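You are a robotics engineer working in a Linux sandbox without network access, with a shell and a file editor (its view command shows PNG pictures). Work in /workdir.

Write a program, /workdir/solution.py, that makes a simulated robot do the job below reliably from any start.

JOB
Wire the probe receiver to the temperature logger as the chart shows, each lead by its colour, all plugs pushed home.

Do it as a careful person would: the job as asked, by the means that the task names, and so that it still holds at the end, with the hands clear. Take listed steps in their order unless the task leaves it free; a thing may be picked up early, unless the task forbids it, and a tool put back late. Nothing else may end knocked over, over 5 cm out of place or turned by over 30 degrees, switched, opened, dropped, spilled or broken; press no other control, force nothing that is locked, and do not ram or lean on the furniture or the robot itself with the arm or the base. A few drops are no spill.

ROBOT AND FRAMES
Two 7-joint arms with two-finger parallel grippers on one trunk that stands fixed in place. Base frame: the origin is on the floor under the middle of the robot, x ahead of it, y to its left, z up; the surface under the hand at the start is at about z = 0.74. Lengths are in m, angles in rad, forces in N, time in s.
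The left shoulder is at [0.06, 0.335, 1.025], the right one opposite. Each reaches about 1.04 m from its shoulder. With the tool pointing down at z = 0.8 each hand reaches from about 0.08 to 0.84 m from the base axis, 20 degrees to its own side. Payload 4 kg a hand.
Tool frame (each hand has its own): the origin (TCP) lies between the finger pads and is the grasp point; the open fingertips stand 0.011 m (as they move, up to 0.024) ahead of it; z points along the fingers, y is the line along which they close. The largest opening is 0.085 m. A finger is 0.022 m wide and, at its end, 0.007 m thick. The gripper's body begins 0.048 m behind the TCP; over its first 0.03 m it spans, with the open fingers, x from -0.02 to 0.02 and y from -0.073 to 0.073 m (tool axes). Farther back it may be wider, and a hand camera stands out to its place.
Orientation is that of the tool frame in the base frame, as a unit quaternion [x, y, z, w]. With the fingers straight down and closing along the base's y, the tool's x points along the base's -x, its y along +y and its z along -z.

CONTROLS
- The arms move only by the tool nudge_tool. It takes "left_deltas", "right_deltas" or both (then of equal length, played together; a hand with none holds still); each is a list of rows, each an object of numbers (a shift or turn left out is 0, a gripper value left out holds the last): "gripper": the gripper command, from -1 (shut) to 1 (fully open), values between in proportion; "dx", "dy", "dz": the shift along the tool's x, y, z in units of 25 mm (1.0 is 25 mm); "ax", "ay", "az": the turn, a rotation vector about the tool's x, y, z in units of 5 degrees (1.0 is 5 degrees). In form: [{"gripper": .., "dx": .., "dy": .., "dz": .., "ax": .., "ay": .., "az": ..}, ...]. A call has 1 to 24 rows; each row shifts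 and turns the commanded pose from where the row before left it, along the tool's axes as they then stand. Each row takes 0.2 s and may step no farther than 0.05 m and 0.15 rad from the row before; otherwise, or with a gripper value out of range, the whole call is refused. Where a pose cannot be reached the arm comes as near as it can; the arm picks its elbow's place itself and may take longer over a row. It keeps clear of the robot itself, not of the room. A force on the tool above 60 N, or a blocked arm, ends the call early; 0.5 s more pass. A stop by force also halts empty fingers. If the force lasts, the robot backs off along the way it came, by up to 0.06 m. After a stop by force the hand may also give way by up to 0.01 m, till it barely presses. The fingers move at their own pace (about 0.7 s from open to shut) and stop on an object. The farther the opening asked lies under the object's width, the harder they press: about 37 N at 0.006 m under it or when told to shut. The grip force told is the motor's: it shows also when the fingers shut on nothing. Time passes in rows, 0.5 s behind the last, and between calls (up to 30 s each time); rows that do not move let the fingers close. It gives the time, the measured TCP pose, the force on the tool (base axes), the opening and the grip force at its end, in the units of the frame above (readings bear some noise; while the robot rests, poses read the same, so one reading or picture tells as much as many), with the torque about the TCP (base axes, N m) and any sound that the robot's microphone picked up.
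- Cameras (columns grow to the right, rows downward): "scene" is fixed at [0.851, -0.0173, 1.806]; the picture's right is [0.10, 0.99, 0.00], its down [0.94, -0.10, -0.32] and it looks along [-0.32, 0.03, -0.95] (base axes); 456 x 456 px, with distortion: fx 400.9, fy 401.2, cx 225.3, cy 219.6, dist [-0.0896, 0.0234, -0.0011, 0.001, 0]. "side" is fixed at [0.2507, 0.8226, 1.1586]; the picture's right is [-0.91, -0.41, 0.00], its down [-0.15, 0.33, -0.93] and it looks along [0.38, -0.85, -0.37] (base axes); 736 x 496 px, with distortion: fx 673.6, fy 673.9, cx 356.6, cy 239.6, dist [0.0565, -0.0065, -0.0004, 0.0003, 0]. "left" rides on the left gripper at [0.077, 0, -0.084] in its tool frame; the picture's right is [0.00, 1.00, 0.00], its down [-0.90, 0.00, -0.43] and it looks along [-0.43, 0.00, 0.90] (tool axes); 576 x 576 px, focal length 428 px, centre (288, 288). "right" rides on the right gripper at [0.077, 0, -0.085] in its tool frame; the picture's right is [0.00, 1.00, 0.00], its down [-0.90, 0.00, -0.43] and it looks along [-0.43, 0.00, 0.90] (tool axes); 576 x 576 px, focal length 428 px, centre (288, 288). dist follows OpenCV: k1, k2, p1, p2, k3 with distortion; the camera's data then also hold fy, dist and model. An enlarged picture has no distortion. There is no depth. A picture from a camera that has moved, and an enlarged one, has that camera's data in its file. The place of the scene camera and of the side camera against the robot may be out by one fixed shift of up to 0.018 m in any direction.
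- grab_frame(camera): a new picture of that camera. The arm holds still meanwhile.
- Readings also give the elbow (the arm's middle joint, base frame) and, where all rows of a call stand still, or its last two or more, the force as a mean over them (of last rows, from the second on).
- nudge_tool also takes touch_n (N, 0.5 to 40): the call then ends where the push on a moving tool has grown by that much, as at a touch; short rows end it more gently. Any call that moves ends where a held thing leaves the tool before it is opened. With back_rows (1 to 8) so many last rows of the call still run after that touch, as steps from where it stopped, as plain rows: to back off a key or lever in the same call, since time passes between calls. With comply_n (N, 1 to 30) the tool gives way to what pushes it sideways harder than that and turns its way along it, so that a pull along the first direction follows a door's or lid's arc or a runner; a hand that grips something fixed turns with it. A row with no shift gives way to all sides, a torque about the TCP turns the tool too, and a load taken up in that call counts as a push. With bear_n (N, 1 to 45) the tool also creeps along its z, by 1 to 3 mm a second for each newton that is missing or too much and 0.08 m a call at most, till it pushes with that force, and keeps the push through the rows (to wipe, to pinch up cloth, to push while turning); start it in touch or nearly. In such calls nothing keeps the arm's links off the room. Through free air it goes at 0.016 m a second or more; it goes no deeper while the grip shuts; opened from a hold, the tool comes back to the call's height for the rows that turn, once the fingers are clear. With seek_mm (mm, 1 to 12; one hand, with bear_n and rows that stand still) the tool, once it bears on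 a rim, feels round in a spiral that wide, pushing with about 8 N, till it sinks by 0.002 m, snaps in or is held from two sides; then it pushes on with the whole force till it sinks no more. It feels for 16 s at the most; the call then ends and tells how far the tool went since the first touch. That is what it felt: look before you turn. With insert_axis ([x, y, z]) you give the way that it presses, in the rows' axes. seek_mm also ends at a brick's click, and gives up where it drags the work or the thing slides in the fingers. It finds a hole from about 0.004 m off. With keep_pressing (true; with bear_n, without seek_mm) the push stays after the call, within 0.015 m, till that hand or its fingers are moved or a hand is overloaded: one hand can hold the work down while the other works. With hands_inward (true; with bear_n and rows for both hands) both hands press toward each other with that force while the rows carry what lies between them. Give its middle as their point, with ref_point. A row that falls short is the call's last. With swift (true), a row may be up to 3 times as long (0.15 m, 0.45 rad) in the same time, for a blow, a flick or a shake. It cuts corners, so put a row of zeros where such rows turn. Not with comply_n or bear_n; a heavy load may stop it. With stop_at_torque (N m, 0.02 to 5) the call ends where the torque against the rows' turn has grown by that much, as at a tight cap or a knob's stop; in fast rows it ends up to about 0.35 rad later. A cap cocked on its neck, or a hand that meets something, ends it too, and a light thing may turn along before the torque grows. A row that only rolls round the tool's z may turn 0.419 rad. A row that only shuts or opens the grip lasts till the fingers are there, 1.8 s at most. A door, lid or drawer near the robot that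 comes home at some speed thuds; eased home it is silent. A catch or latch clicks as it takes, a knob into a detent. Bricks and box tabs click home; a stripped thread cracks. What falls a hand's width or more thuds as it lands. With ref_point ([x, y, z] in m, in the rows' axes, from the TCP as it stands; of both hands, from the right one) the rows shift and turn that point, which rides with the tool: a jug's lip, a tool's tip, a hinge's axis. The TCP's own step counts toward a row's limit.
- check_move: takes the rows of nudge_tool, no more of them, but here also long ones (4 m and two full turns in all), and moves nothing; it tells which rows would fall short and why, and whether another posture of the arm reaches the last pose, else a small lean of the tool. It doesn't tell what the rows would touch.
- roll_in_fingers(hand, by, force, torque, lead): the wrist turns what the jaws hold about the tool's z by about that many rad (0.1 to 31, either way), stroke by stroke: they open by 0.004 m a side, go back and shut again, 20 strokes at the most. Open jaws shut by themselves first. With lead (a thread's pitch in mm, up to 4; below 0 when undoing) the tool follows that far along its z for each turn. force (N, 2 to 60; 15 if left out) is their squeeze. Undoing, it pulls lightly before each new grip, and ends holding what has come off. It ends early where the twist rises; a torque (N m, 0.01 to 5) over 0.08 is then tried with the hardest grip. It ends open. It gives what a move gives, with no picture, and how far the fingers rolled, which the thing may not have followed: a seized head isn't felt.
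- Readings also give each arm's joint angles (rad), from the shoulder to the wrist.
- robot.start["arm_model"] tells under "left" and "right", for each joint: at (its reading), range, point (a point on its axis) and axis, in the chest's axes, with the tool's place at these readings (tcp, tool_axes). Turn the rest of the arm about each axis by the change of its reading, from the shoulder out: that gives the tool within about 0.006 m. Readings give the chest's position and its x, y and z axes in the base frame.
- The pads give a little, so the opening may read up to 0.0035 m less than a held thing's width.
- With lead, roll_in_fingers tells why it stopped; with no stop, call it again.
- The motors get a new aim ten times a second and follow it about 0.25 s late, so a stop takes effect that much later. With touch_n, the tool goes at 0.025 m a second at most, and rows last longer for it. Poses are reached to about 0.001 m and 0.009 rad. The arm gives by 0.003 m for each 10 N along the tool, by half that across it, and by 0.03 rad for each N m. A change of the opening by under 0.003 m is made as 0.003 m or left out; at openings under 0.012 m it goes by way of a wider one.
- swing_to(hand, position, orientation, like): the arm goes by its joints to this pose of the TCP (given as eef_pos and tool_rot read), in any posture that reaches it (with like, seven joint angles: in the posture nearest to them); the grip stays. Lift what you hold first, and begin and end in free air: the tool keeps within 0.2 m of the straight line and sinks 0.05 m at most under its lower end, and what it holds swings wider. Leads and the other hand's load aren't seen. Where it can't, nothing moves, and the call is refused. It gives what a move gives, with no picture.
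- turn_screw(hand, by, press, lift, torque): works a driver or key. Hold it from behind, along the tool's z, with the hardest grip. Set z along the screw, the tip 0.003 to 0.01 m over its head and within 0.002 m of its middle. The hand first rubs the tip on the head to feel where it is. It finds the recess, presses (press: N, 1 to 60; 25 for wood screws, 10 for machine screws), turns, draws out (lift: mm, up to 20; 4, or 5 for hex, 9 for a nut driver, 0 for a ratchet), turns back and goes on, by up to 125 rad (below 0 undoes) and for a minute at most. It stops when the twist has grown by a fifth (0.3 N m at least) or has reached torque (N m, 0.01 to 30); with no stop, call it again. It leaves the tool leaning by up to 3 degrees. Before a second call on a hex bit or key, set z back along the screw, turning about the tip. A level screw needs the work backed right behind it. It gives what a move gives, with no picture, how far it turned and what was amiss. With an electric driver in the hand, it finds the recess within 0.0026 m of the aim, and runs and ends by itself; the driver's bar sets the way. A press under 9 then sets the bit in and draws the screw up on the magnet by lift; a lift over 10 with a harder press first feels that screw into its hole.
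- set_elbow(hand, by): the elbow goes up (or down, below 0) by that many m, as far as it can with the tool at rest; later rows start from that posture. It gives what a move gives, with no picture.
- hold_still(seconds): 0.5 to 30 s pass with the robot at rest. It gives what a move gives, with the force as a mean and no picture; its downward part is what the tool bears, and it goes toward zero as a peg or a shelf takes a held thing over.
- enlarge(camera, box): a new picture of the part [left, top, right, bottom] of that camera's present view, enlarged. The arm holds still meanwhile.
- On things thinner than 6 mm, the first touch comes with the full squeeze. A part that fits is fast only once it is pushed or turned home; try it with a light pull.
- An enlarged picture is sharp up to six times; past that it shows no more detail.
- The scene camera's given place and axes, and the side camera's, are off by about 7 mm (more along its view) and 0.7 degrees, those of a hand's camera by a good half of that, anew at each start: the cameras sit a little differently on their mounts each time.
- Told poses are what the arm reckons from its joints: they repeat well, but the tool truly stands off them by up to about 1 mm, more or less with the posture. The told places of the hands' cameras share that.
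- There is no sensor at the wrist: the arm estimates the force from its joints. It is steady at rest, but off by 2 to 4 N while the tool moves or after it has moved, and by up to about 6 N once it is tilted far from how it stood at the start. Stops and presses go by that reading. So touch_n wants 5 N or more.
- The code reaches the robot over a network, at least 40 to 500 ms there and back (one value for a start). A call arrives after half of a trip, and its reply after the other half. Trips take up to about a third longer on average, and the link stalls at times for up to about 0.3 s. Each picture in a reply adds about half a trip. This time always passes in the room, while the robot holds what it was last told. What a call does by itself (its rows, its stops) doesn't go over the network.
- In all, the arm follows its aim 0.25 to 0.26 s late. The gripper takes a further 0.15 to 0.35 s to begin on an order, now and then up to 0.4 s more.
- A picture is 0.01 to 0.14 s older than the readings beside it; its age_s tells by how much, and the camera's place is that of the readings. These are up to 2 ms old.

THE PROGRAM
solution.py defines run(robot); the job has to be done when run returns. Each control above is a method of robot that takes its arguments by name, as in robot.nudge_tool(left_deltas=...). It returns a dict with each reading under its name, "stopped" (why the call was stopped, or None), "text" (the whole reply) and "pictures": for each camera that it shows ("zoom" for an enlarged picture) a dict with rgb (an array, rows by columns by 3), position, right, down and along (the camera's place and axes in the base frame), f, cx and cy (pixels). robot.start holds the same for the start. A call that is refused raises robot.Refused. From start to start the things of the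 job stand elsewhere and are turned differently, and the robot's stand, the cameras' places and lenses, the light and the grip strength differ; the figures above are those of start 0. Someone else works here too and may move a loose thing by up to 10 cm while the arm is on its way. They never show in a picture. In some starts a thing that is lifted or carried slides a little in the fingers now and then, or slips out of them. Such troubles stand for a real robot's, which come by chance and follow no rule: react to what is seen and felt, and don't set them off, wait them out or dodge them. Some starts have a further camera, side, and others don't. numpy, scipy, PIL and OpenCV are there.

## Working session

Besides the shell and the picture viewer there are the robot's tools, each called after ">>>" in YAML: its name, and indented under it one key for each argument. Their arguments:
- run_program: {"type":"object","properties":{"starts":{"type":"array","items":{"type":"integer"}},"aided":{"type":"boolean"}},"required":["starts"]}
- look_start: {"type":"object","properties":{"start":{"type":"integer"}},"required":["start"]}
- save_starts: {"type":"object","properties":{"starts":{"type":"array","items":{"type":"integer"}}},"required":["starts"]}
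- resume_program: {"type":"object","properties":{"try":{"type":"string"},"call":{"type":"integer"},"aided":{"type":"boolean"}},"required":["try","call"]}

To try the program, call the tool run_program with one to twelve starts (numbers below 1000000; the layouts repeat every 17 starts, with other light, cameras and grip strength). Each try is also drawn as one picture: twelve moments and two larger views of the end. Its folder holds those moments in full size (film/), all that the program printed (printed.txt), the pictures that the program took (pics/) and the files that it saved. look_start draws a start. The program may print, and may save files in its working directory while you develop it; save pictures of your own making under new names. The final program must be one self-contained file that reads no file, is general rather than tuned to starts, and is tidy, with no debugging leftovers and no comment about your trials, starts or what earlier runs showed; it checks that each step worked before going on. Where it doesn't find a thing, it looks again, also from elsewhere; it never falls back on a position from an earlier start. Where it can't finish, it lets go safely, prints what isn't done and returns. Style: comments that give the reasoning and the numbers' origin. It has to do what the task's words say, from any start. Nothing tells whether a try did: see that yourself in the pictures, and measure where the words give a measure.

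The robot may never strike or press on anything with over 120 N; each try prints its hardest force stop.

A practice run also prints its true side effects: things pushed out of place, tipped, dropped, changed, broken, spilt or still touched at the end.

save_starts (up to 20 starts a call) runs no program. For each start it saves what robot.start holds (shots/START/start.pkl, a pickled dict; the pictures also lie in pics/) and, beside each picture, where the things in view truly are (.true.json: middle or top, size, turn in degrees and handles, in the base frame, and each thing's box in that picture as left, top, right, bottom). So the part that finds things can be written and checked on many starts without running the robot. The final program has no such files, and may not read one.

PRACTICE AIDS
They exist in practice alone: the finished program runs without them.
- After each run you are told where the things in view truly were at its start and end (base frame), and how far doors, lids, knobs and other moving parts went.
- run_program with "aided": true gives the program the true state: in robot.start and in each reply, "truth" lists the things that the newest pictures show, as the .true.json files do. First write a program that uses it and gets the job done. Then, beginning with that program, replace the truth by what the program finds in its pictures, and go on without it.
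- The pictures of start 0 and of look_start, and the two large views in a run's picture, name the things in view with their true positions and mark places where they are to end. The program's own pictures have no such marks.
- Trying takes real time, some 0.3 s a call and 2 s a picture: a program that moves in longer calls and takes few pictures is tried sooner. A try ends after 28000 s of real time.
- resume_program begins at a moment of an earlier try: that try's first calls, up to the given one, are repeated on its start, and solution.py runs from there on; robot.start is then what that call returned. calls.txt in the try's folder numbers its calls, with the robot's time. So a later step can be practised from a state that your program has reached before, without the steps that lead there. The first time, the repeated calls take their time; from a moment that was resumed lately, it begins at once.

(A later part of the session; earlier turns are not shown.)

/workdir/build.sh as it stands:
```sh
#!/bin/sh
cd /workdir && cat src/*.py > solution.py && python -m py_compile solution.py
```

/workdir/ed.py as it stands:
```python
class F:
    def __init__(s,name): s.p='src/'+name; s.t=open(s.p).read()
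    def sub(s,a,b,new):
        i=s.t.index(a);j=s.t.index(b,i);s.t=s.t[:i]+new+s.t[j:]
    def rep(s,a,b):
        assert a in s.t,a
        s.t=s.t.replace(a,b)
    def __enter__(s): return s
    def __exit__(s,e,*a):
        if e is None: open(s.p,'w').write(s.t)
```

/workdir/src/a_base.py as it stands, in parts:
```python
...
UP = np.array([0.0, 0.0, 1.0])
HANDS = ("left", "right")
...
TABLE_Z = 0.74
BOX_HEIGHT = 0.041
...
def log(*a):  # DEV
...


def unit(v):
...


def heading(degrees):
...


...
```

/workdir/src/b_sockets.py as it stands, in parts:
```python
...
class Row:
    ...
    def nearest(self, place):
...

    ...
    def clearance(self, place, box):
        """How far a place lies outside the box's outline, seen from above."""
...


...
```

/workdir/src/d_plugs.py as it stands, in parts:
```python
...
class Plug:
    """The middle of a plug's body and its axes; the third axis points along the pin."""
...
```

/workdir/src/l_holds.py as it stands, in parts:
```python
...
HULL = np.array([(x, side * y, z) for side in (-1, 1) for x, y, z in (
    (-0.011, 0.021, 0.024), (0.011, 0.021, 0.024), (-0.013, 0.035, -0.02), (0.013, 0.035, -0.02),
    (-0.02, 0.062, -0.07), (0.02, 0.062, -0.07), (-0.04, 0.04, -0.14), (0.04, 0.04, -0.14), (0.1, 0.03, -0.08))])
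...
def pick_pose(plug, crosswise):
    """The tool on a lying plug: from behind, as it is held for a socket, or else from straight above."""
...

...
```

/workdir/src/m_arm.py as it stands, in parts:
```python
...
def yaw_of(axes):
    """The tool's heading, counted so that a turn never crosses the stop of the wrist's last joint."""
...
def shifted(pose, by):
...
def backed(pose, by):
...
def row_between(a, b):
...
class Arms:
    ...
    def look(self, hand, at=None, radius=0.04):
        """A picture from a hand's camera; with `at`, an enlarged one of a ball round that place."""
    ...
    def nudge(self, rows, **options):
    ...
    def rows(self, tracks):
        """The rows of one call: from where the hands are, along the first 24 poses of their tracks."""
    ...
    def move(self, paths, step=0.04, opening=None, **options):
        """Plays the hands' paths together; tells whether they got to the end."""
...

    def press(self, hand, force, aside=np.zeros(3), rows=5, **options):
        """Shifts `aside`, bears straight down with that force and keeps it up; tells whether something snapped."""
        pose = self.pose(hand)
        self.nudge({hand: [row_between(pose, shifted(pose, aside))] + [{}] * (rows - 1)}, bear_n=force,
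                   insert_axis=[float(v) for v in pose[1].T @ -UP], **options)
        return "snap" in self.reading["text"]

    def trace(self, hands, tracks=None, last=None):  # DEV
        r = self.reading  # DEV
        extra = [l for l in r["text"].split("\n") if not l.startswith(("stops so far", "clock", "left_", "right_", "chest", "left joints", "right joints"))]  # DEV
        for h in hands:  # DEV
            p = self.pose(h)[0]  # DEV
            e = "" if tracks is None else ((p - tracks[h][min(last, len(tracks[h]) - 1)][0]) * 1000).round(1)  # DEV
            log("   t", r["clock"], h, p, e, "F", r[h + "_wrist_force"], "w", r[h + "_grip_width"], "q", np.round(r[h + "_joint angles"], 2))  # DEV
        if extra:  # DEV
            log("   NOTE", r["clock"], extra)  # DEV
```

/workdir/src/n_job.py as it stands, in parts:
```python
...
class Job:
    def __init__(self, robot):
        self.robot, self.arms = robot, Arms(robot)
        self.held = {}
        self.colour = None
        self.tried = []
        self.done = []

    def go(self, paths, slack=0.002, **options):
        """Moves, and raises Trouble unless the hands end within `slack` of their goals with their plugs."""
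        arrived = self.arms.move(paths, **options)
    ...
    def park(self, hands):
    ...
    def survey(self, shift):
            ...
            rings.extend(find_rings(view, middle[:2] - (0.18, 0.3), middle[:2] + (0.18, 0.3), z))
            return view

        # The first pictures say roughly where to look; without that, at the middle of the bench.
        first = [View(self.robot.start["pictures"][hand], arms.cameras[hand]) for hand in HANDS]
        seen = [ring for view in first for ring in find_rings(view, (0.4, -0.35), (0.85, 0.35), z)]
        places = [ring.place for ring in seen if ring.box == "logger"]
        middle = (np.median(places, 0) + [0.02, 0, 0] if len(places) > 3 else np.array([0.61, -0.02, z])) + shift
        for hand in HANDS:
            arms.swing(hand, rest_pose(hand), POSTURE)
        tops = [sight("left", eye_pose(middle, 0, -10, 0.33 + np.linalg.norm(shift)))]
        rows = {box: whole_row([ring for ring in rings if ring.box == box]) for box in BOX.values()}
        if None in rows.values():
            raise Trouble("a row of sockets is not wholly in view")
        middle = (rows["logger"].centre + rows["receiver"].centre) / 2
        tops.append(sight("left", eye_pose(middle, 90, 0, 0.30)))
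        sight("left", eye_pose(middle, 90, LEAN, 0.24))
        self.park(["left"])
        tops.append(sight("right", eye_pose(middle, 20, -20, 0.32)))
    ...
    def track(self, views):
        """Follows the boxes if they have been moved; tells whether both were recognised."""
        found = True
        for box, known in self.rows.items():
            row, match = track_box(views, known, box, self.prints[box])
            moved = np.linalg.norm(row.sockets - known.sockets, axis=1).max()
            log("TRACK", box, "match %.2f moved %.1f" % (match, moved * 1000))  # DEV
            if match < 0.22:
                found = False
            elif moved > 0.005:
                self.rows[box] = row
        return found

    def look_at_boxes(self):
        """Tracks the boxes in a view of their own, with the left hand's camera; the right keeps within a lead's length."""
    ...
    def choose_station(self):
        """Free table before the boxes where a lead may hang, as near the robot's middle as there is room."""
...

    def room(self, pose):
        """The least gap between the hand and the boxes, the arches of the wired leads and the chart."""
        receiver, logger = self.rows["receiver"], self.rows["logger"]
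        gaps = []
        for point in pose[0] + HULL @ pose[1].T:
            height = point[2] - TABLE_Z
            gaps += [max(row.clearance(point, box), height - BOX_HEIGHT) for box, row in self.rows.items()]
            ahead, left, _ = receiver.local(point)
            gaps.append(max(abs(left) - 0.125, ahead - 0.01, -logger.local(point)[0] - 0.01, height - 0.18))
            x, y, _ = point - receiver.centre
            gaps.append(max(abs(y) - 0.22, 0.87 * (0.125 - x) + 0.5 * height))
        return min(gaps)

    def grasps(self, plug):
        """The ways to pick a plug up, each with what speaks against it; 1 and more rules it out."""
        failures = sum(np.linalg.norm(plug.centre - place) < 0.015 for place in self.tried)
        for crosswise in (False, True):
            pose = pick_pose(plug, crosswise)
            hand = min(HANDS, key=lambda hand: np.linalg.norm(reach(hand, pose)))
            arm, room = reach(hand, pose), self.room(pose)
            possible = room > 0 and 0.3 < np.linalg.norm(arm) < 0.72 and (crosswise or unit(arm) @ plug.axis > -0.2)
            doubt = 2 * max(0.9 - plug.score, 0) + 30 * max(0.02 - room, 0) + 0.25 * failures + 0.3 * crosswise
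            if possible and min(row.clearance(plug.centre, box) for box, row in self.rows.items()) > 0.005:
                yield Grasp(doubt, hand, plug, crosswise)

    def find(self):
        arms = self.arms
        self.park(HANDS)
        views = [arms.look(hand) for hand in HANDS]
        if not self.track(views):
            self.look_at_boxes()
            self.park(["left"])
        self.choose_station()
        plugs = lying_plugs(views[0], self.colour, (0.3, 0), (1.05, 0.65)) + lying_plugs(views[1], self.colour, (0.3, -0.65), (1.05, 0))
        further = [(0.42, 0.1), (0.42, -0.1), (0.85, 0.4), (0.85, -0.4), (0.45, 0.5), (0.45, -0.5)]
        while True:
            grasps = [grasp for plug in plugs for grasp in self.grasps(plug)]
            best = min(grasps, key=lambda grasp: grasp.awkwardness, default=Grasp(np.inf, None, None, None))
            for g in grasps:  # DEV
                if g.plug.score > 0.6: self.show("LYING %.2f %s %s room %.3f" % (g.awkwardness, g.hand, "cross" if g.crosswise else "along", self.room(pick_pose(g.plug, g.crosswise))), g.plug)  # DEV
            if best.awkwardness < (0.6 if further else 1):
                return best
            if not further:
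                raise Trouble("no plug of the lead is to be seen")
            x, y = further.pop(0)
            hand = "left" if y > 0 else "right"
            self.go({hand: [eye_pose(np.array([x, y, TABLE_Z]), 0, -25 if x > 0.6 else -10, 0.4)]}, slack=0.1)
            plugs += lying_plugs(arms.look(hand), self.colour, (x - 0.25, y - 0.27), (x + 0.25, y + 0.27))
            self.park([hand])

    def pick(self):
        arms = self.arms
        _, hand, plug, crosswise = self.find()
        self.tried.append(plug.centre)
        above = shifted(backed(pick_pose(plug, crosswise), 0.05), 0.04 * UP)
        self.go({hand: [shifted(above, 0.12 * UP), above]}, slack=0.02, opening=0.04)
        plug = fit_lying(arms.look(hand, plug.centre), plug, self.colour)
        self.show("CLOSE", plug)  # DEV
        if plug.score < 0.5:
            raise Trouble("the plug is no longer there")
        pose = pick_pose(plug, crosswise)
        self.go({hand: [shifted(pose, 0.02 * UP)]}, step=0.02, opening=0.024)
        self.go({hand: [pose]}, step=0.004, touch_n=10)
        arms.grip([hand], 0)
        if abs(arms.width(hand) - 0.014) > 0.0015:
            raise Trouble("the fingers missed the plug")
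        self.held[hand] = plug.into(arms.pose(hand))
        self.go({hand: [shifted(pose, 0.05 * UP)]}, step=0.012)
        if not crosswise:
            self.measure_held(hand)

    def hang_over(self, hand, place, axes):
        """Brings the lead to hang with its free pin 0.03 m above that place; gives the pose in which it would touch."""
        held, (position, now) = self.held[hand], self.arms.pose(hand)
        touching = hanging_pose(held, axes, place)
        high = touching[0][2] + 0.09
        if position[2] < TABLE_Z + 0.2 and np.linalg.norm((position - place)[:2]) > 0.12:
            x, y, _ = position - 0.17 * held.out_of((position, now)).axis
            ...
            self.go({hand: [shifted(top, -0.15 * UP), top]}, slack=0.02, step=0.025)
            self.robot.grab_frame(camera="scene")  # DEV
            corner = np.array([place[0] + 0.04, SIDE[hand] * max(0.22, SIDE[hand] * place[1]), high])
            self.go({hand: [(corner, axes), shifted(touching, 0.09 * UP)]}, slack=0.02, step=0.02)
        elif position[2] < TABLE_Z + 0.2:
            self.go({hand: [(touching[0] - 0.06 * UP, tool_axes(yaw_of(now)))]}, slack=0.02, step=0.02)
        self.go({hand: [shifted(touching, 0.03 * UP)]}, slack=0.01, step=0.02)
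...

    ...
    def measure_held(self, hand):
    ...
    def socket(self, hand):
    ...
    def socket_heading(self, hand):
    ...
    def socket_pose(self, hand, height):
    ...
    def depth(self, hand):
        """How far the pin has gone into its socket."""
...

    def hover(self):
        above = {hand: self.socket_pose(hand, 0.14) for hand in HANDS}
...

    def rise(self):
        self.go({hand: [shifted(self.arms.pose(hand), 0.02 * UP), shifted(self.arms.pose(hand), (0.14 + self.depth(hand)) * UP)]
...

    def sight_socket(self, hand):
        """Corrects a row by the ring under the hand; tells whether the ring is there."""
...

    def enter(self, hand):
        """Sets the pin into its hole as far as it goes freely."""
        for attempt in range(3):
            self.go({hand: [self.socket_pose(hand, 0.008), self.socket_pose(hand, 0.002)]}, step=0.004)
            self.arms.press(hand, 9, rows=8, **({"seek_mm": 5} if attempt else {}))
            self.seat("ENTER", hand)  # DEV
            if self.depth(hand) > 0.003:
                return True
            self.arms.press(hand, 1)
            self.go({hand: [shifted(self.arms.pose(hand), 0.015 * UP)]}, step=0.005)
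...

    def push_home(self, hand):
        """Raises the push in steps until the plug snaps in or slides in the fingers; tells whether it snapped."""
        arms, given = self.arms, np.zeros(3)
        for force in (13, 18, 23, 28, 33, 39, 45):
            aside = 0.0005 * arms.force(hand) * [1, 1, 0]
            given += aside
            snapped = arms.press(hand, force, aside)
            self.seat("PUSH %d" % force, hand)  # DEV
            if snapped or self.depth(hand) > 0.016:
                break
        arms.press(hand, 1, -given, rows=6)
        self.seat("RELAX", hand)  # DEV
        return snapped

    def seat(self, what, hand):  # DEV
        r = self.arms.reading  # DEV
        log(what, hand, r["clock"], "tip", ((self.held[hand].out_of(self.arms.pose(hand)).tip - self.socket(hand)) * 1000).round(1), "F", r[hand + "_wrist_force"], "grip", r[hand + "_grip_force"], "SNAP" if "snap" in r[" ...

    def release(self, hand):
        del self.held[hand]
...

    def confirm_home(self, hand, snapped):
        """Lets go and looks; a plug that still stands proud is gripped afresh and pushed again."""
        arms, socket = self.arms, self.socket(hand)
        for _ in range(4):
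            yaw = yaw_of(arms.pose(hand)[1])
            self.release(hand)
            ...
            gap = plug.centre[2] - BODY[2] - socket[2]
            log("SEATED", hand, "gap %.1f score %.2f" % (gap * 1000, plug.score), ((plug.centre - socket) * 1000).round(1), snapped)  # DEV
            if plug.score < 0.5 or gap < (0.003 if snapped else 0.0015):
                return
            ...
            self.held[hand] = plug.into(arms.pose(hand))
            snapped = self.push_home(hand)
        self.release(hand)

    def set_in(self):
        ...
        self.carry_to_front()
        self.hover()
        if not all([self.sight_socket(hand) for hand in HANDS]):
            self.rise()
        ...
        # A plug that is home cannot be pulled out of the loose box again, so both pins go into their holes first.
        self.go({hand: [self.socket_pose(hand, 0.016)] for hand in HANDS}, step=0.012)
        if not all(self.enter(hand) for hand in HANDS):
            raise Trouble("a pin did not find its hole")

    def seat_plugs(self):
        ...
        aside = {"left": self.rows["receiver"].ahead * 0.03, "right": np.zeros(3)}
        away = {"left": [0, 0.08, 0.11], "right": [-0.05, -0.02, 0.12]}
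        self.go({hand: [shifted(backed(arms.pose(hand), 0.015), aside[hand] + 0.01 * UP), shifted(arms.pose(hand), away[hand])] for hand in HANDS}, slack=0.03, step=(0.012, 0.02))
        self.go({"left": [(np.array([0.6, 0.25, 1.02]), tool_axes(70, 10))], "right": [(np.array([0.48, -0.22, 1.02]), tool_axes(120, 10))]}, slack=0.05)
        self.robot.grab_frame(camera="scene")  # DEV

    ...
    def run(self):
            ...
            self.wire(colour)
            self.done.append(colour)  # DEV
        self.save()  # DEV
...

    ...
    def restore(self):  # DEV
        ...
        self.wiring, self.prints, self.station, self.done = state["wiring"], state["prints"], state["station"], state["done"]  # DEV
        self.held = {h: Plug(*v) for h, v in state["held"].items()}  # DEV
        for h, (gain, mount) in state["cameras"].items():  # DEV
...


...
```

```bash
cd /workdir && cp -r src src_old024 && python - <<'E'
from ed import F
with F('n_job.py') as f:
    f.rep('''        self.tried = []
        self.done = []
''','''        self.tried = []
        self.snapped = set()
        self.arches = []
        self.done = []  # DEV
''')
    f.rep('''            if match < 0.22:
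                found = False
            elif moved > 0.005:
                self.rows[box] = row
''','''            # Chance matches reach 0.2, but they do not fall on the very place where the box stood.
            if match < (0.25 if moved > 0.005 else 0.1):
                found = False
            elif moved > 0.005:
                self.rows[box] = row
''')
    f.sub('    def room(self, pose):','    def grasps(self, plug):','''    def room(self, pose):
        """The least gap between the hand and the boxes, the plugs in them and the chart."""
        gaps = []
        for point in pose[0] + HULL @ pose[1].T:
            height = point[2] - TABLE_Z
            for box, row in self.rows.items():
                gaps += [max(row.clearance(point, box), height - BOX_HEIGHT), max(row.nearest(point)[1] - 0.012, height - 0.085)]
            x, y, _ = point - self.rows["receiver"].centre
            gaps.append(max(abs(y) - 0.22, 0.87 * (0.125 - x) + 0.5 * height))
        return min(gaps)

    def berth(self, pose):
        """The level shift that takes a pose clear of the wired leads' arches, which flop up to 0.09 m aside."""
        sockets = [row.sockets[self.wiring[colour][box]] for colour in self.arches for box, row in self.rows.items()]
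        gaps = [(point - socket) * [1, 1, 0] for point in pose[0] + HULL @ pose[1].T for socket in sockets]
        x, y, _ = gap = min(gaps, key=np.linalg.norm, default=np.ones(3))
        # Never toward the chart.
        return unit([min(x, 0), y, 0]) * np.clip(0.11 - np.linalg.norm(gap), 0, 0.08)

''')
    f.rep('''+ 0.25 * failures + 0.3 * crosswise
''','''+ 0.25 * failures + 0.3 * crosswise
            doubt += 2.5 * np.linalg.norm(self.berth(pose))
''')
    f.rep('30 * max(0.02 - room, 0)','20 * max(0.02 - room, 0)')
    f.rep('''    def find(self):
        arms = self.arms
        self.park(HANDS)
        views = [arms.look(hand) for hand in HANDS]
        if not self.track(views):
            self.look_at_boxes()
            self.park(["left"])
        self.choose_station()
''','''    def overview(self):
        """Parks the hands and gives their pictures, after following the boxes to where they now stand."""
        self.park(HANDS)
        views = [self.arms.look(hand) for hand in HANDS]
        if not self.track(views):
            self.look_at_boxes()
            self.park(["left"])
        return views

    def find(self):
        arms = self.arms
        views = self.overview()
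        self.choose_station()
''')
    f.rep('if best.awkwardness < (0.6 if further else 1):','if best.awkwardness < (0.7 if further else 1.5):')
    f.rep('''        above = shifted(backed(pick_pose(plug, crosswise), 0.05), 0.04 * UP)
''','''        wide = self.berth(pick_pose(plug, crosswise))
        log("   berth", wide)  # DEV
        above = shifted(backed(pick_pose(plug, crosswise), 0.05), 0.04 * UP + wide)
''')
    f.rep('''        self.go({hand: [shifted(pose, 0.02 * UP)]}, step=0.02, opening=0.024)
''','''        self.go({hand: [shifted(pose, 0.025 * UP + wide), shifted(pose, 0.02 * UP)]}, step=0.015, opening=0.024)
''')
    f.rep('''        self.go({hand: [shifted(pose, 0.05 * UP)]}, step=0.012)
''','''        self.go({hand: [shifted(pose, 0.03 * UP), shifted(pose, 0.05 * UP + wide)]}, step=0.012)
''')
    f.sub('    def hover(self):','    def rise(self):','''    def lanes(self):
        """The way to the sockets in three stages: before the logger, at its socket, and at both sockets."""
        logger = self.rows["logger"]
        ends = {hand: self.socket_pose(hand, 0.03) for hand in HANDS}
        front = 0.1 * heading(self.socket_heading("right"))
        gate = shifted(ends["right"], front)
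        # The left plug keeps above the arches and within 0.2 m of the right one, which leaves the cord its bends.
        span = self.socket("left") - self.socket("right") + 0.11 * UP
        escort = shifted(ends["left"], front + 0.11 * (logger.ahead + 2 * UP) + 0.06 * logger.left - span)
        sides = [length * heading(self.socket_heading("left")) for length in np.arange(0.07, -0.005, -0.01)]
        side = next((side for side in sides if np.linalg.norm(span + side) < 0.2), sides[-1])
        log("   lanes span", span, "side", side)  # DEV
        return ({"left": [escort], "right": [shifted(gate, 0.1 * UP)]},
                {"left": [escort, shifted(ends["left"], side + 0.11 * UP)], "right": [gate, ends["right"]]},
                {"left": [shifted(ends["left"], side), ends["left"]], "right": [ends["right"]] * 2})

    def skim_in(self, wary):
        """Brings the plugs over their sockets, level and low: fingers that come from above get inside the loops of
        wired leads. If `wary`, it gives up where a socket is not seen in its place; it tells whether it got there."""
        for stage, hand in enumerate(("right", "left")):
            self.go(self.lanes()[stage], slack=0.004, step=0.018)
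            if not self.sight_socket(hand) and wary:
                return False
        self.go(self.lanes()[2], step=0.018)
        self.robot.grab_frame(camera="scene")  # DEV
        for hand in HANDS:
            self.sight_socket(hand)
        return True

''')
    f.rep('''            self.arms.press(hand, 9, rows=8, **({"seek_mm": 5} if attempt else {}))
''','''            self.press(hand, 9, rows=8, **({"seek_mm": 5} if attempt else {}))
''')
    f.rep('''    def enter(self, hand):''','''    def press(self, hand, force, aside=np.zeros(3), rows=5, **options):
        """Shifts `aside`, then bears straight down with that force, which stays on; notes if the plug snaps in."""
        pose = self.arms.pose(hand)
        self.arms.nudge({hand: [row_between(pose, shifted(pose, aside))] + [{}] * (rows - 1)}, bear_n=force,
                        insert_axis=[float(v) for v in pose[1].T @ -UP], **options)
        if "snap" in self.arms.reading["text"]:
            self.snapped.add(hand)

    def enter(self, hand):''')
    f.rep('self.arms.press(hand, 1)','self.press(hand, 1)')
    f.sub('    def push_home(self, hand):','    def seat(self, what, hand):','''    def push_home(self, hand):
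        """Raises the push in steps until the plug is home or slides in the fingers."""
        arms, given = self.arms, np.zeros(3)
        for force in (13, 18, 23, 28, 33, 39, 45):
            # The snap comes 3 mm short of the bottom, so one more step follows it.
            last = hand in self.snapped
            aside = 0.0005 * arms.force(hand) * [1, 1, 0]
            given += aside
            self.press(hand, force, aside)
            self.seat("PUSH %d" % force, hand)  # DEV
            if last or self.depth(hand) > 0.017:
                break
        # The arm springs back by 0.2 mm a newton; a light push stays, so that the plug is never pulled.
        arms.move({hand: [shifted(arms.pose(hand), 0.00015 * (force - 4) * UP - given)]})
        self.seat("EASE", hand)  # DEV
        self.press(hand, 4)
        self.seat("RELAX", hand)  # DEV

''')
    f.rep('''    def confirm_home(self, hand, snapped):''','''    def confirm_home(self, hand):''')
    f.rep('''        for _ in range(4):
            yaw = yaw_of''','''        for count in range(4):
            yaw = yaw_of''')
    f.rep('''.round(1), snapped)  # DEV
            if plug.score < 0.5 or gap < (0.003 if snapped else 0.0015):''','''.round(1), hand in self.snapped)  # DEV
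            if plug.score < 0.5 or gap < (0.0025 if count and hand in self.snapped else 0.0013):''')
    f.rep('''            snapped = self.push_home(hand)
        self.release(hand)''','''            self.snapped.discard(hand)
            self.push_home(hand)
        self.release(hand)''')
    f.sub('''        self.hover()
        if not all([''','''        for hand in HANDS:
            self.measure_held(hand)
        if not all(map''','''        self.snapped.clear()
        if not self.skim_in(wary=True):
            self.rise()
            self.look_at_boxes()
            self.skim_in(wary=False)
''')
    f.rep('''        self.go({hand: [self.socket_pose(hand, 0.016)] for hand in HANDS}, step=0.012)
''','')
    f.rep('''self.go({hand: [self.socket_pose(hand, 0.008), self.socket_pose(hand, 0.002)]}, step=0.004)''','''self.go({hand: [self.socket_pose(hand, 0.008), self.socket_pose(hand, 0.002)]}, step=(0.008, 0.003))''')
    f.rep('''        self.robot.grab_frame(camera="scene")  # DEV
        snapped = {hand: self.push_home(hand) for hand in HANDS}
        for hand in HANDS:
            self.confirm_home(hand, snapped[hand])
''','''        self.arches.append(self.colour)
        for hand in HANDS:
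            self.push_home(hand)
        for hand in HANDS:
            self.confirm_home(hand)
''')
    f.rep('''        away = {"left": [0, 0.08, 0.11], "right": [-0.05, -0.02, 0.12]}
        self.go({hand: [shifted(backed(arms.pose(hand), 0.015), aside[hand] + 0.01 * UP), shifted(arms.pose(hand), away[hand])] for hand in HANDS}, slack=0.03, step=(0.012, 0.02))
''','''        paths = {}
        for hand in HANDS:
            clear, out = shifted(backed(arms.pose(hand), 0.015), aside[hand] + 0.01 * UP), heading(yaw_of(arms.pose(hand)[1]))
            paths[hand] = [clear, shifted(clear, 0.06 * out + 0.02 * UP), shifted(clear, 0.07 * out + 0.1 * UP)]
        self.go(paths, slack=0.03, step=(0.012, 0.015, 0.02))
''')
    f.rep('''        self.park(HANDS)
        self.track([self.arms.look(hand) for hand in HANDS])
''','''        self.overview()
''')
    f.rep('''        self.held = {h: Plug(*v)''','''        self.arches = list(self.done)  # DEV
        self.held = {h: Plug(*v)''')
    f.rep('''            self.done.append(colour)  # DEV''','''            self.done.append(colour)  # DEV''')
    f.rep('''        self.robot.grab_frame(camera="scene")  # DEV

    def lanes''','''
    def lanes''')
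with F('m_arm.py') as f:
    f.sub('    def press(self, hand, force','    def trace(self','')
E
./build.sh; grep -n "def look_at_boxes" -A10 src/n_job.py; grep -n "def set_in" -A18 src/n_job.py; grep -h "^TRACK" runs/024_*/trace.txt | awk '{m=$4; d=$6; if (d>3) print $2,m,d}' | sort -k2 | head -40
```

```text
113:    def look_at_boxes(self):
114-        """Tracks the boxes in a view of their own, with the left hand's camera; the right keeps within a lead's length."""
115-        look = within_reach("left", eye_pose(sum(row.centre for row in self.rows.values()) / 2, 90, 5, 0.4))
116-        paths = {"left": [look]}
117-        if self.held:
118-            paths["right"] = [(look[0] + [-0.17, -0.12, -0.02], tool_axes(175, LEAN))]
119-        self.go(paths, slack=0.05, step=0.025)
120-        self.track([self.arms.look("left")])
121-
122-    def choose_station(self):
123-        """Free table before the boxes where a lead may hang, as near the robot's middle as there is room."""
460:    def set_in(self):
461-        arms = self.arms
462-        self.carry_to_front()
463-        self.snapped.clear()
464-        if not self.skim_in(wary=True):
465-            self.rise()
466-            self.look_at_boxes()
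467-            self.skim_in(wary=False)
468-        for hand in HANDS:
469-            self.measure_held(hand)
470-        if not all(map(fit_for_socket, self.held.values())):
471-            raise Trouble("a plug has slid in the fingers")
472-        # A plug that is home cannot be pulled out of the loose box again, so both pins go into their holes first.
473-        if not all(self.enter(hand) for hand in HANDS):
474-            raise Trouble("a pin did not find its hole")
475-
476-    def seat_plugs(self):
477-        arms = self.arms
478-        self.arches.append(self.colour)
logger 0.12 210.3
logger 0.19 55.1
logger 0.37 12.5
receiver 0.46 28.4
receiver 0.53 11.1
receiver 0.56 3.8
receiver 0.59 3.4
logger 0.61 26.9
```

```bash
cd /workdir && python - <<'E'
from ed import F
with F('n_job.py') as f:
    f.rep('''        span = self.socket("left") - self.socket("right") + 0.11 * UP
        escort = shifted(ends["left"], front + 0.11 * (logger.ahead + 2 * UP) + 0.06 * logger.left - span)
''','''        span, over = self.socket("left") - self.socket("right"), 0.11 * UP
        escort = shifted(ends["left"], front - span + 0.11 * logger.ahead + 0.06 * logger.left + over)
''')
    f.rep('np.linalg.norm(span + side) < 0.2','np.linalg.norm(span + side + over) < 0.2')
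    f.rep('shifted(ends["left"], side + 0.11 * UP)','shifted(ends["left"], side + over)')
E
./build.sh; python -m pyflakes solution.py 2>&1 | head; nproc
```

```text
python3.13: No module named pyflakes
2
```

>>> run_program:
  starts: [0,103,9,105,4,6,8,10,11,13,14,16]

```text
start 0: the program ran to its end; ended at 819 s after 485 calls; force stops 0; side effects: none; picture: runs/025_start0/film.png
truly, at the start (base frame, m): red lead middle [0.619, -0.327, 0.742]; red plug middle [0.77, -0.341, 0.747], turned -95.0 degrees; red plug middle [0.468, -0.314, 0.747], turned -95.0 degrees; orange lead middle [0.575, 0.19, 0.742]; orange plug middle [0.726, 0.196, 0.747], turned -88.0 degrees; orange plug middle [0.423, 0.183, 0.747], turned -88.0 degrees; purple lead middle [0.725, 0.249, 0.743]; purple plug middle [0.87, 0.205, 0.747], turned -108.0 degrees; purple plug middle [0.576, 0.286, 0.747], turned -102.0 degrees; blue lead middle [0.629, -0.275, 0.742]; blue plug middle [0.778, -0.302, 0.747], turned -100.0 degrees; blue plug middle [0.479, -0.248, 0.747], turned -100.0 degrees; white lead middle [0.585, 0.363, 0.742]; white plug middle [0.728, 0.413, 0.747], turned -71.0 degrees; white plug middle [0.443, 0.312, 0.747], turned -71.0 degrees; yellow lead middle [0.619, 0.237, 0.743]
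truly, at the end (base frame, m): red lead middle [0.636, 0.035, 0.862]; red plug middle [0.553, 0.015, 0.793], turned 96.0 degrees; red plug middle [0.66, 0.064, 0.793], turned -180.0 degrees; orange lead middle [0.59, -0.01, 0.833]; orange plug middle [0.66, 0.026, 0.793], turned 0.0 degrees; orange plug middle [0.549, 0.053, 0.793], turned -175.0 degrees; purple lead middle [0.596, -0.081, 0.864]; purple plug middle [0.66, -0.012, 0.793], turned -1.0 degrees; purple plug middle [0.564, -0.098, 0.793], turned -174.0 degrees; blue lead middle [0.628, -0.056, 0.848]; blue plug middle [0.557, -0.022, 0.793], turned 94.0 degrees; blue plug middle [0.66, -0.05, 0.793], turned 90.0 degrees; white lead middle [0.581, -0.07, 0.865]; white plug middle [0.66, -0.088, 0.793], turned -4.0 degrees; white plug middle [0.561, -0.06, 0.793], turned 98.0 degrees; yellow lead middle [0.594, -0.177, 0.867]
All leads are wired as the chart shows.

start 103: the program ran to its end; ended at 989 s after 518 calls; force stops 0; side effects: none; picture: runs/025_start103/film.png
truly, at the start (base frame, m): red lead middle [0.549, -0.399, 0.742]; red plug middle [0.69, -0.344, 0.747], turned -69.0 degrees; red plug middle [0.408, -0.454, 0.747], turned -69.0 degrees; orange lead middle [0.552, 0.213, 0.743]; orange plug middle [0.703, 0.211, 0.747], turned -92.0 degrees; orange plug middle [0.401, 0.214, 0.747], turned -91.0 degrees; purple lead middle [0.733, 0.252, 0.749]; purple plug middle [0.884, 0.247, 0.747], turned -92.0 degrees; purple plug middle [0.581, 0.258, 0.747], turned -92.0 degrees; blue lead middle [0.538, -0.236, 0.743]; blue plug middle [0.686, -0.271, 0.747], turned -105.0 degrees; blue plug middle [0.39, -0.202, 0.747], turned -103.0 degrees; white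 lead middle [0.75, 0.363, 0.742]; white plug middle [0.897, 0.328, 0.747], turned -103.0 degrees; white plug middle [0.602, 0.397, 0.747], turned -103.0 degrees; yellow lead middle [0.662, 0.254, 0.743]
truly, at the end (base frame, m): red lead middle [0.627, 0.033, 0.866]; red plug middle [0.557, 0.045, 0.793], turned 92.0 degrees; red plug middle [0.66, 0.06, 0.793], turned 88.0 degrees; orange lead middle [0.58, 0.057, 0.859]; orange plug middle [0.659, 0.023, 0.793], turned -3.0 degrees; orange plug middle [0.555, 0.083, 0.793], turned -178.0 degrees; purple lead middle [0.591, -0.07, 0.867]; purple plug middle [0.658, -0.015, 0.793], turned -2.0 degrees; purple plug middle [0.56, -0.07, 0.793], turned -178.0 degrees; blue lead middle [0.629, -0.055, 0.848]; blue plug middle [0.658, -0.053, 0.793], turned -4.0 degrees; blue plug middle [0.558, 0.006, 0.793], turned -91.0 degrees; white lead middle [0.573, -0.076, 0.861]; white plug middle [0.657, -0.091, 0.793], turned -5.0 degrees; white plug middle [0.559, -0.031, 0.793], turned 180.0 degrees; yellow lead middle [0.615, -0.11, 0.858]
All leads are wired as the chart shows.

start 9: the program ran to its end; ended at 1020 s after 552 calls; force stops 0; side effects: none; picture: runs/025_start9/film.png
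truly, at the start (base frame, m): red lead middle [0.588, -0.148, 0.742]; red plug middle [0.739, -0.153, 0.747], turned -92.0 degrees; red plug middle [0.436, -0.143, 0.747], turned -92.0 degrees; orange lead middle [0.622, 0.228, 0.742]; orange plug middle [0.77, 0.22, 0.747], turned -89.0 degrees; orange plug middle [0.467, 0.217, 0.747], turned -89.0 degrees; purple lead middle [0.615, 0.392, 0.742]; purple plug middle [0.763, 0.409, 0.747], turned -78.0 degrees; purple plug middle [0.466, 0.348, 0.747], turned -78.0 degrees; blue lead middle [0.75, -0.188, 0.743]; blue plug middle [0.899, -0.204, 0.747], turned -105.0 degrees; blue plug middle [0.607, -0.124, 0.747], turned -105.0 degrees; white lead middle [0.786, 0.471, 0.742]; white plug middle [0.936, 0.493, 0.747], turned -82.0 degrees; white plug middle [0.636, 0.448, 0.747], turned -82.0 degrees; yellow lead middle [0.743, 0.334, 0.742]
truly, at the end (base frame, m): red lead middle [0.692, 0.123, 0.852]; red plug middle [0.704, 0.151, 0.793], turned 4.0 degrees; red plug middle [0.618, 0.137, 0.793], turned -90.0 degrees; orange lead middle [0.673, 0.15, 0.835]; orange plug middle [0.618, 0.175, 0.793], turned 180.0 degrees; orange plug middle [0.706, 0.113, 0.793], turned 4.0 degrees; purple lead middle [0.644, 0.019, 0.863]; purple plug middle [0.709, 0.075, 0.793], turned 4.0 degrees; purple plug middle [0.618, 0.023, 0.793], turned 180.0 degrees; blue lead middle [0.666, 0.027, 0.849]; blue plug middle [0.712, 0.037, 0.793], turned -87.0 degrees; blue plug middle [0.618, 0.099, 0.793], turned -93.0 degrees; white lead middle [0.631, 0.012, 0.859]; white plug middle [0.715, -0.001, 0.793], turned 0.0 degrees; white plug middle [0.618, 0.061, 0.793], turned 178.0 degrees; yellow lead middle [0.642,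 -0.072, 0.867]
All leads are wired as the chart shows.

start 105: the program ran to its end; ended at 900 s after 504 calls; force stops 0; side effects: none; picture: runs/025_start105/film.png
truly, at the start (base frame, m): red lead middle [0.721, -0.292, 0.743]; red plug middle [0.871, -0.289, 0.747], turned -90.0 degrees; red plug middle [0.57, -0.297, 0.747], turned -89.0 degrees; orange lead middle [0.633, 0.155, 0.743]; orange plug middle [0.781, 0.173, 0.747], turned -78.0 degrees; orange plug middle [0.484, 0.112, 0.747], turned -78.0 degrees; purple lead middle [0.779, 0.349, 0.742]; purple plug middle [0.926, 0.391, 0.747], turned -77.0 degrees; purple plug middle [0.631, 0.323, 0.747], turned -77.0 degrees; blue lead middle [0.596, -0.2, 0.742]; blue plug middle [0.745, -0.224, 0.747], turned -99.0 degrees; blue plug middle [0.446, -0.177, 0.747], turned -99.0 degrees; white lead middle [0.655, 0.377, 0.742]; white plug middle [0.805, 0.388, 0.747], turned -86.0 degrees; white plug middle [0.503, 0.365, 0.747], turned -86.0 degrees; yellow lead middle [0.591, 0.3, 0.742]
truly, at the end (base frame, m): red lead middle [0.702, 0.069, 0.858]; red plug middle [0.617, 0.051, 0.793], turned 90.0 degrees; red plug middle [0.712, 0.102, 0.793], turned 179.0 degrees; orange lead middle [0.662, 0.109, 0.832]; orange plug middle [0.617, 0.089, 0.793], turned -89.0 degrees; orange plug middle [0.711, 0.064, 0.793], turned -2.0 degrees; purple lead middle [0.662, -0.054, 0.861]; purple plug middle [0.71, 0.026, 0.793], turned -2.0 degrees; purple plug middle [0.617, -0.063, 0.793], turned -91.0 degrees; blue lead middle [0.663, -0.029, 0.836]; blue plug middle [0.617, 0.013, 0.793], turned 87.0 degrees; blue plug middle [0.71, -0.012, 0.793], turned -2.0 degrees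; white lead middle [0.628, -0.056, 0.862]; white plug middle [0.709, -0.05, 0.793], turned -3.0 degrees; white plug middle [0.617, -0.025, 0.793], turned 179.0 degrees; yellow lead middle [0.643, -0.147, 0.863]
All leads are wired as the chart shows.

start 4: the program ran to its end; ended at 986 s after 539 calls; force stops 0; side effects: none; picture: runs/025_start4/film.png
truly, at the start (base frame, m): red lead middle [0.636, -0.282, 0.744]; red plug middle [0.782, -0.234, 0.747], turned -77.0 degrees; red plug middle [0.493, -0.338, 0.747], turned -70.0 degrees; orange lead middle [0.711, 0.29, 0.742]; orange plug middle [0.862, 0.307, 0.747], turned -84.0 degrees; orange plug middle [0.561, 0.274, 0.747], turned -84.0 degrees; purple lead middle [0.779, 0.378, 0.742]; purple plug middle [0.928, 0.354, 0.747], turned -99.0 degrees; purple plug middle [0.629, 0.402, 0.747], turned -99.0 degrees; blue lead middle [0.629, -0.173, 0.742]; blue plug middle [0.78, -0.17, 0.747], turned -89.0 degrees; blue plug middle [0.477, -0.175, 0.747], turned -89.0 degrees; white lead middle [0.697, 0.48, 0.742]; white plug middle [0.84, 0.53, 0.747], turned -71.0 degrees; white plug middle [0.554, 0.43, 0.747], turned -71.0 degrees; yellow lead middle [0.576, 0.339, 0.742]
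truly, at the end (base frame, m): red lead middle [0.706, 0.149, 0.863]; red plug middle [0.621, 0.141, 0.793], turned 2.0 degrees; red plug middle [0.725, 0.173, 0.793], turned -178.0 degrees; orange lead middle [0.682, 0.143, 0.84]; orange plug middle [0.726, 0.135, 0.793], turned 90.0 degrees; orange plug middle [0.619, 0.179, 0.793], turned -179.0 degrees; purple lead middle [0.661, 0.033, 0.866]; purple plug middle [0.727, 0.097, 0.793], turned 0.0 degrees; purple plug middle [0.624, 0.027, 0.793], turned -178.0 degrees; blue lead middle [0.684, 0.052, 0.849]; blue plug middle [0.621, 0.103, 0.793], turned 88.0 degrees; blue plug middle [0.727, 0.059, 0.793], turned 90.0 degrees; white lead middle [0.651, 0.051, 0.866]; white plug middle [0.728, 0.021, 0.793], turned -4.0 degrees; white plug middle [0.623, 0.065, 0.793], turned 93.0 degrees; yellow lead middle [0.653, -0.057, 0.867]
All leads are wired as the chart shows.

start 6: the program ran to its end; ended at 829 s after 477 calls; force stops 0; side effects: none; picture: runs/025_start6/film.png
truly, at the start (base frame, m): red lead middle [0.699, -0.272, 0.742]; red plug middle [0.84, -0.325, 0.747], turned -110.0 degrees; red plug middle [0.557, -0.219, 0.747], turned -111.0 degrees; orange lead middle [0.633, 0.194, 0.742]; orange plug middle [0.783, 0.208, 0.747], turned -85.0 degrees; orange plug middle [0.482, 0.18, 0.747], turned -85.0 degrees; purple lead middle [0.739, 0.255, 0.742]; purple plug middle [0.89, 0.257, 0.747], turned -89.0 degrees; purple plug middle [0.587, 0.254, 0.747], turned -89.0 degrees; blue lead middle [0.592, -0.248, 0.744]; blue plug middle [0.738, -0.211, 0.747], turned -74.0 degrees; blue plug middle [0.443, -0.281, 0.747], turned -77.0 degrees; white lead middle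 [0.736, 0.372, 0.742]; white plug middle [0.878, 0.322, 0.747], turned -109.0 degrees; white plug middle [0.592, 0.423, 0.747], turned -109.0 degrees; yellow lead middle [0.544, 0.281, 0.742]
truly, at the end (base frame, m): red lead middle [0.641, 0.067, 0.863]; red plug middle [0.561, 0.051, 0.793], turned 91.0 degrees; red plug middle [0.654, 0.087, 0.793], turned -174.0 degrees; orange lead middle [0.592, 0.019, 0.836]; orange plug middle [0.658, 0.049, 0.793], turned 6.0 degrees; orange plug middle [0.56, 0.089, 0.793], turned -178.0 degrees; purple lead middle [0.596, -0.053, 0.865]; purple plug middle [0.662, 0.012, 0.793], turned 5.0 degrees; purple plug middle [0.563, -0.063, 0.793], turned -178.0 degrees; blue lead middle [0.63, -0.035, 0.847]; blue plug middle [0.562, 0.013, 0.793], turned 89.0 degrees; blue plug middle [0.666, -0.026, 0.793], turned 96.0 degrees; white lead middle [0.584, -0.062, 0.863]; white plug middle [0.67, -0.064, 0.793], turned 3.0 degrees; white plug middle [0.562, -0.025, 0.793], turned 180.0 degrees; yellow lead middle [0.598, -0.143, 0.868]
All leads are wired as the chart shows.

start 8: the program ran to its end; ended at 883 s after 525 calls; force stops 0; side effects: none; picture: runs/025_start8/film.png
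truly, at the start (base frame, m): red lead middle [0.597, -0.349, 0.742]; red plug middle [0.747, -0.335, 0.747], turned -85.0 degrees; red plug middle [0.446, -0.363, 0.747], turned -85.0 degrees; orange lead middle [0.58, 0.225, 0.744]; orange plug middle [0.723, 0.203, 0.747], turned -103.0 degrees; orange plug middle [0.433, 0.24, 0.747], turned -96.0 degrees; purple lead middle [0.696, 0.244, 0.742]; purple plug middle [0.837, 0.198, 0.747], turned -108.0 degrees; purple plug middle [0.557, 0.293, 0.747], turned -112.0 degrees; blue lead middle [0.547, -0.249, 0.742]; blue plug middle [0.696, -0.276, 0.747], turned -100.0 degrees; blue plug middle [0.398, -0.222, 0.747], turned -100.0 degrees; white lead middle [0.525, 0.401, 0.742]; white plug middle [0.675, 0.38, 0.747], turned -98.0 degrees; white plug middle [0.375, 0.421, 0.747], turned -98.0 degrees; yellow lead middle [0.595, 0.32, 0.742]
truly, at the end (base frame, m): red lead middle [0.645, 0.036, 0.856]; red plug middle [0.559, 0.021, 0.793], turned 90.0 degrees; red plug middle [0.664, 0.071, 0.793], turned 178.0 degrees; orange lead middle [0.594, 0.001, 0.844]; orange plug middle [0.663, 0.033, 0.793], turned -3.0 degrees; orange plug middle [0.56, 0.059, 0.793], turned -179.0 degrees; purple lead middle [0.607, -0.032, 0.849]; purple plug middle [0.559, -0.093, 0.793], turned 178.0 degrees; purple plug middle [0.662, -0.005, 0.793], turned 87.0 degrees; blue lead middle [0.628, -0.046, 0.861]; blue plug middle [0.559, -0.017, 0.793], turned 88.0 degrees; blue plug middle [0.661, -0.043, 0.793], turned 88.0 degrees; white lead middle [0.579, -0.059, 0.861]; white plug middle [0.659, -0.081, 0.793], turned -6.0 degrees; white plug middle [0.559, -0.055, 0.793], turned 92.0 degrees; yellow lead middle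 [0.593, -0.126, 0.822]
All leads are wired as the chart shows.

start 10: the program ran to its end; ended at 1013 s after 519 calls; force stops 0; side effects: none; picture: runs/025_start10/film.png
truly, at the start (base frame, m): red lead middle [0.596, -0.342, 0.742]; red plug middle [0.746, -0.324, 0.747], turned -83.0 degrees; red plug middle [0.445, -0.36, 0.747], turned -83.0 degrees; orange lead middle [0.673, 0.194, 0.742]; orange plug middle [0.824, 0.194, 0.747], turned -89.0 degrees; orange plug middle [0.521, 0.191, 0.747], turned -88.0 degrees; purple lead middle [0.557, 0.261, 0.742]; purple plug middle [0.707, 0.235, 0.747], turned -100.0 degrees; purple plug middle [0.408, 0.286, 0.747], turned -100.0 degrees; blue lead middle [0.578, -0.213, 0.742]; blue plug middle [0.728, -0.228, 0.747], turned -96.0 degrees; blue plug middle [0.427, -0.198, 0.747], turned -96.0 degrees; white lead middle [0.688, 0.392, 0.742]; white plug middle [0.832, 0.344, 0.747], turned -109.0 degrees; white plug middle [0.545, 0.44, 0.747], turned -109.0 degrees; yellow lead middle [0.532, 0.141, 0.743]
truly, at the end (base frame, m): red lead middle [0.629, 0.061, 0.867]; red plug middle [0.556, 0.046, 0.793], turned 93.0 degrees; red plug middle [0.654, 0.067, 0.793], turned 93.0 degrees; orange lead middle [0.63, 0.058, 0.835]; orange plug middle [0.554, 0.084, 0.793], turned -178.0 degrees; orange plug middle [0.657, 0.029, 0.793], turned 3.0 degrees; purple lead middle [0.595, -0.07, 0.866]; purple plug middle [0.66, -0.009, 0.793], turned 3.0 degrees; purple plug middle [0.562, -0.068, 0.793], turned -177.0 degrees; blue lead middle [0.615, -0.04, 0.858]; blue plug middle [0.662, -0.047, 0.793], turned 2.0 degrees; blue plug middle [0.558, 0.008, 0.793], turned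 -87.0 degrees; white lead middle [0.579, -0.073, 0.862]; white plug middle [0.665, -0.085, 0.793], turned 0.0 degrees; white plug middle [0.56, -0.03, 0.793], turned -179.0 degrees; yellow lead middle [0.594, -0.162, 0.866]
All leads are wired as the chart shows.

start 11: the program ran to its end; ended at 919 s after 521 calls; force stops 0; side effects: none; picture: runs/025_start11/film.png
truly, at the start (base frame, m): red lead middle [0.63, -0.228, 0.742]; red plug middle [0.781, -0.226, 0.747], turned -89.0 degrees; red plug middle [0.479, -0.229, 0.747], turned -89.0 degrees; orange lead middle [0.579, 0.31, 0.742]; orange plug middle [0.727, 0.28, 0.747], turned -101.0 degrees; orange plug middle [0.43, 0.34, 0.747], turned -101.0 degrees; purple lead middle [0.735, 0.368, 0.742]; purple plug middle [0.886, 0.381, 0.747], turned -85.0 degrees; purple plug middle [0.584, 0.355, 0.747], turned -85.0 degrees; blue lead middle [0.577, -0.166, 0.742]; blue plug middle [0.728, -0.155, 0.747], turned -86.0 degrees; blue plug middle [0.426, -0.177, 0.747], turned -86.0 degrees; white lead middle [0.669, 0.423, 0.742]; white plug middle [0.819, 0.405, 0.747], turned -97.0 degrees; white plug middle [0.519, 0.441, 0.747], turned -97.0 degrees; yellow lead middle [0.77, 0.271, 0.742]
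truly, at the end (base frame, m): red lead middle [0.62, 0.129, 0.872]; red plug middle [0.559, 0.113, 0.793], turned 93.0 degrees; red plug middle [0.671, 0.151, 0.793], turned -179.0 degrees; orange lead middle [0.597, 0.103, 0.861]; orange plug middle [0.671, 0.113, 0.793], turned 0.0 degrees; orange plug middle [0.557, 0.151, 0.793], turned -177.0 degrees; purple lead middle [0.607, 0.008, 0.865]; purple plug middle [0.672, 0.075, 0.793], turned 0.0 degrees; purple plug middle [0.567, -0.001, 0.793], turned -176.0 degrees; blue lead middle [0.627, 0.029, 0.85]; blue plug middle [0.562, 0.075, 0.793], turned 91.0 degrees; blue plug middle [0.673, 0.037, 0.793], turned 90.0 degrees; white lead middle [0.589, 0.009, 0.867]; white plug middle [0.674, -0.001, 0.793], turned -3.0 degrees; white plug middle [0.564, 0.037, 0.793], turned -178.0 degrees; yellow lead middle [0.626, -0.037, 0.849]
All leads are wired as the chart shows.

start 13: the program ran to its end; ended at 1019 s after 581 calls; force stops 0; side effects: none; picture: runs/025_start13/film.png
truly, at the start (base frame, m): red lead middle [0.53, -0.39, 0.742]; red plug middle [0.684, -0.403, 0.747], turned -91.0 degrees; red plug middle [0.381, -0.4, 0.747], turned -91.0 degrees; orange lead middle [0.584, 0.12, 0.742]; orange plug middle [0.724, 0.158, 0.747], turned -78.0 degrees; orange plug middle [0.443, 0.091, 0.747], turned -87.0 degrees; purple lead middle [0.695, 0.25, 0.743]; purple plug middle [0.845, 0.229, 0.747], turned -98.0 degrees; purple plug middle [0.545, 0.272, 0.747], turned -98.0 degrees; blue lead middle [0.581, -0.28, 0.742]; blue plug middle [0.728, -0.316, 0.747], turned -104.0 degrees; blue plug middle [0.434, -0.244, 0.747], turned -104.0 degrees; white lead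 middle [0.605, 0.247, 0.743]; white plug middle [0.757, 0.231, 0.747], turned -93.0 degrees; white plug middle [0.453, 0.265, 0.747], turned -96.0 degrees; yellow lead middle [0.559, 0.109, 0.743]
truly, at the end (base frame, m): red lead middle [0.643, -0.025, 0.853]; red plug middle [0.577, 0.003, 0.793], turned 87.0 degrees; red plug middle [0.669, 0.016, 0.793], turned 88.0 degrees; orange lead middle [0.594, 0.011, 0.862]; orange plug middle [0.668, -0.022, 0.793], turned -3.0 degrees; orange plug middle [0.577, 0.041, 0.793], turned 178.0 degrees; purple lead middle [0.601, -0.117, 0.862]; purple plug middle [0.666, -0.06, 0.793], turned -3.0 degrees; purple plug middle [0.577, -0.111, 0.793], turned 180.0 degrees; blue lead middle [0.619, -0.097, 0.846]; blue plug middle [0.577, -0.035, 0.793], turned 88.0 degrees; blue plug middle [0.665, -0.098, 0.793], turned -2.0 degrees; white lead middle [0.583, -0.124, 0.859]; white plug middle [0.664, -0.136, 0.793], turned -4.0 degrees; white plug middle [0.577, -0.073, 0.793], turned 176.0 degrees; yellow lead middle [0.632, -0.167, 0.869]
All leads are wired as the chart shows.

start 14: the program ran to its end; ended at 841 s after 480 calls; force stops 0; side effects: none; picture: runs/025_start14/film.png
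truly, at the start (base frame, m): red lead middle [0.785, -0.387, 0.742]; red plug middle [0.932, -0.424, 0.747], turned -104.0 degrees; red plug middle [0.638, -0.35, 0.747], turned -104.0 degrees; orange lead middle [0.594, 0.16, 0.742]; orange plug middle [0.744, 0.139, 0.747], turned -98.0 degrees; orange plug middle [0.444, 0.181, 0.747], turned -98.0 degrees; purple lead middle [0.599, 0.309, 0.742]; purple plug middle [0.743, 0.262, 0.747], turned -108.0 degrees; purple plug middle [0.455, 0.355, 0.747], turned -108.0 degrees; blue lead middle [0.631, -0.294, 0.742]; blue plug middle [0.781, -0.317, 0.747], turned -99.0 degrees; blue plug middle [0.482, -0.271, 0.747], turned -99.0 degrees; white lead middle [0.802, 0.318, 0.742]; white plug middle [0.951, 0.294, 0.747], turned -99.0 degrees; white plug middle [0.652, 0.341, 0.747], turned -99.0 degrees; yellow lead middle [0.576, 0.226, 0.742]
truly, at the end (base frame, m): red lead middle [0.698, -0.012, 0.863]; red plug middle [0.613, -0.02, 0.793], turned 91.0 degrees; red plug middle [0.727, 0.013, 0.793], turned 176.0 degrees; orange lead middle [0.648, -0.049, 0.833]; orange plug middle [0.724, -0.024, 0.793], turned -5.0 degrees; orange plug middle [0.613, 0.018, 0.793], turned -179.0 degrees; purple lead middle [0.649, -0.122, 0.865]; purple plug middle [0.721, -0.062, 0.793], turned 0.0 degrees; purple plug middle [0.614, -0.134, 0.793], turned -179.0 degrees; blue lead middle [0.679, -0.101, 0.847]; blue plug middle [0.613, -0.058, 0.793], turned 89.0 degrees; blue plug middle [0.718, -0.1, 0.793], turned 89.0 degrees; white lead middle [0.694, -0.113, 0.826]; white plug middle [0.613, -0.096, 0.793], turned 177.0 degrees; white plug middle [0.716, -0.138, 0.793], turned 1.0 degrees; yellow lead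 middle [0.645, -0.216, 0.872]
All leads are wired as the chart shows.

start 16: the program ran to its end; ended at 923 s after 526 calls; force stops 0; side effects: none; picture: runs/025_start16/film.png
truly, at the start (base frame, m): red lead middle [0.546, -0.28, 0.742]; red plug middle [0.693, -0.244, 0.747], turned -76.0 degrees; red plug middle [0.399, -0.316, 0.747], turned -76.0 degrees; orange lead middle [0.565, 0.248, 0.742]; orange plug middle [0.713, 0.219, 0.747], turned -101.0 degrees; orange plug middle [0.416, 0.277, 0.747], turned -101.0 degrees; purple lead middle [0.669, 0.302, 0.742]; purple plug middle [0.82, 0.316, 0.747], turned -85.0 degrees; purple plug middle [0.518, 0.288, 0.747], turned -85.0 degrees; blue lead middle [0.725, -0.251, 0.742]; blue plug middle [0.874, -0.298, 0.747], turned -100.0 degrees; blue plug middle [0.575, -0.247, 0.747], turned -100.0 degrees; white lead middle [0.594, 0.4, 0.742]; white plug middle [0.738, 0.447, 0.747], turned -72.0 degrees; white plug middle [0.451, 0.352, 0.747], turned -72.0 degrees; yellow lead middle [0.741, 0.228, 0.742]
truly, at the end (base frame, m): red lead middle [0.62, 0.018, 0.861]; red plug middle [0.65, 0.049, 0.793], turned 4.0 degrees; red plug middle [0.558, 0.034, 0.793], turned -88.0 degrees; orange lead middle [0.588, 0.032, 0.863]; orange plug middle [0.653, 0.011, 0.793], turned 3.0 degrees; orange plug middle [0.556, 0.072, 0.793], turned -178.0 degrees; purple lead middle [0.588, -0.084, 0.861]; purple plug middle [0.655, -0.027, 0.793], turned 3.0 degrees; purple plug middle [0.562, -0.08, 0.793], turned -178.0 degrees; blue lead middle [0.609, -0.066, 0.81]; blue plug middle [0.658, -0.064, 0.793], turned 3.0 degrees; blue plug middle [0.559, -0.004, 0.793],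 turned 179.0 degrees; white lead middle [0.576, -0.087, 0.861]; white plug middle [0.661, -0.102, 0.793], turned 0.0 degrees; white plug middle [0.56, -0.042, 0.793], turned -179.0 degrees; yellow lead middle [0.588, -0.175, 0.866]
All leads are wired as the chart shows.
```

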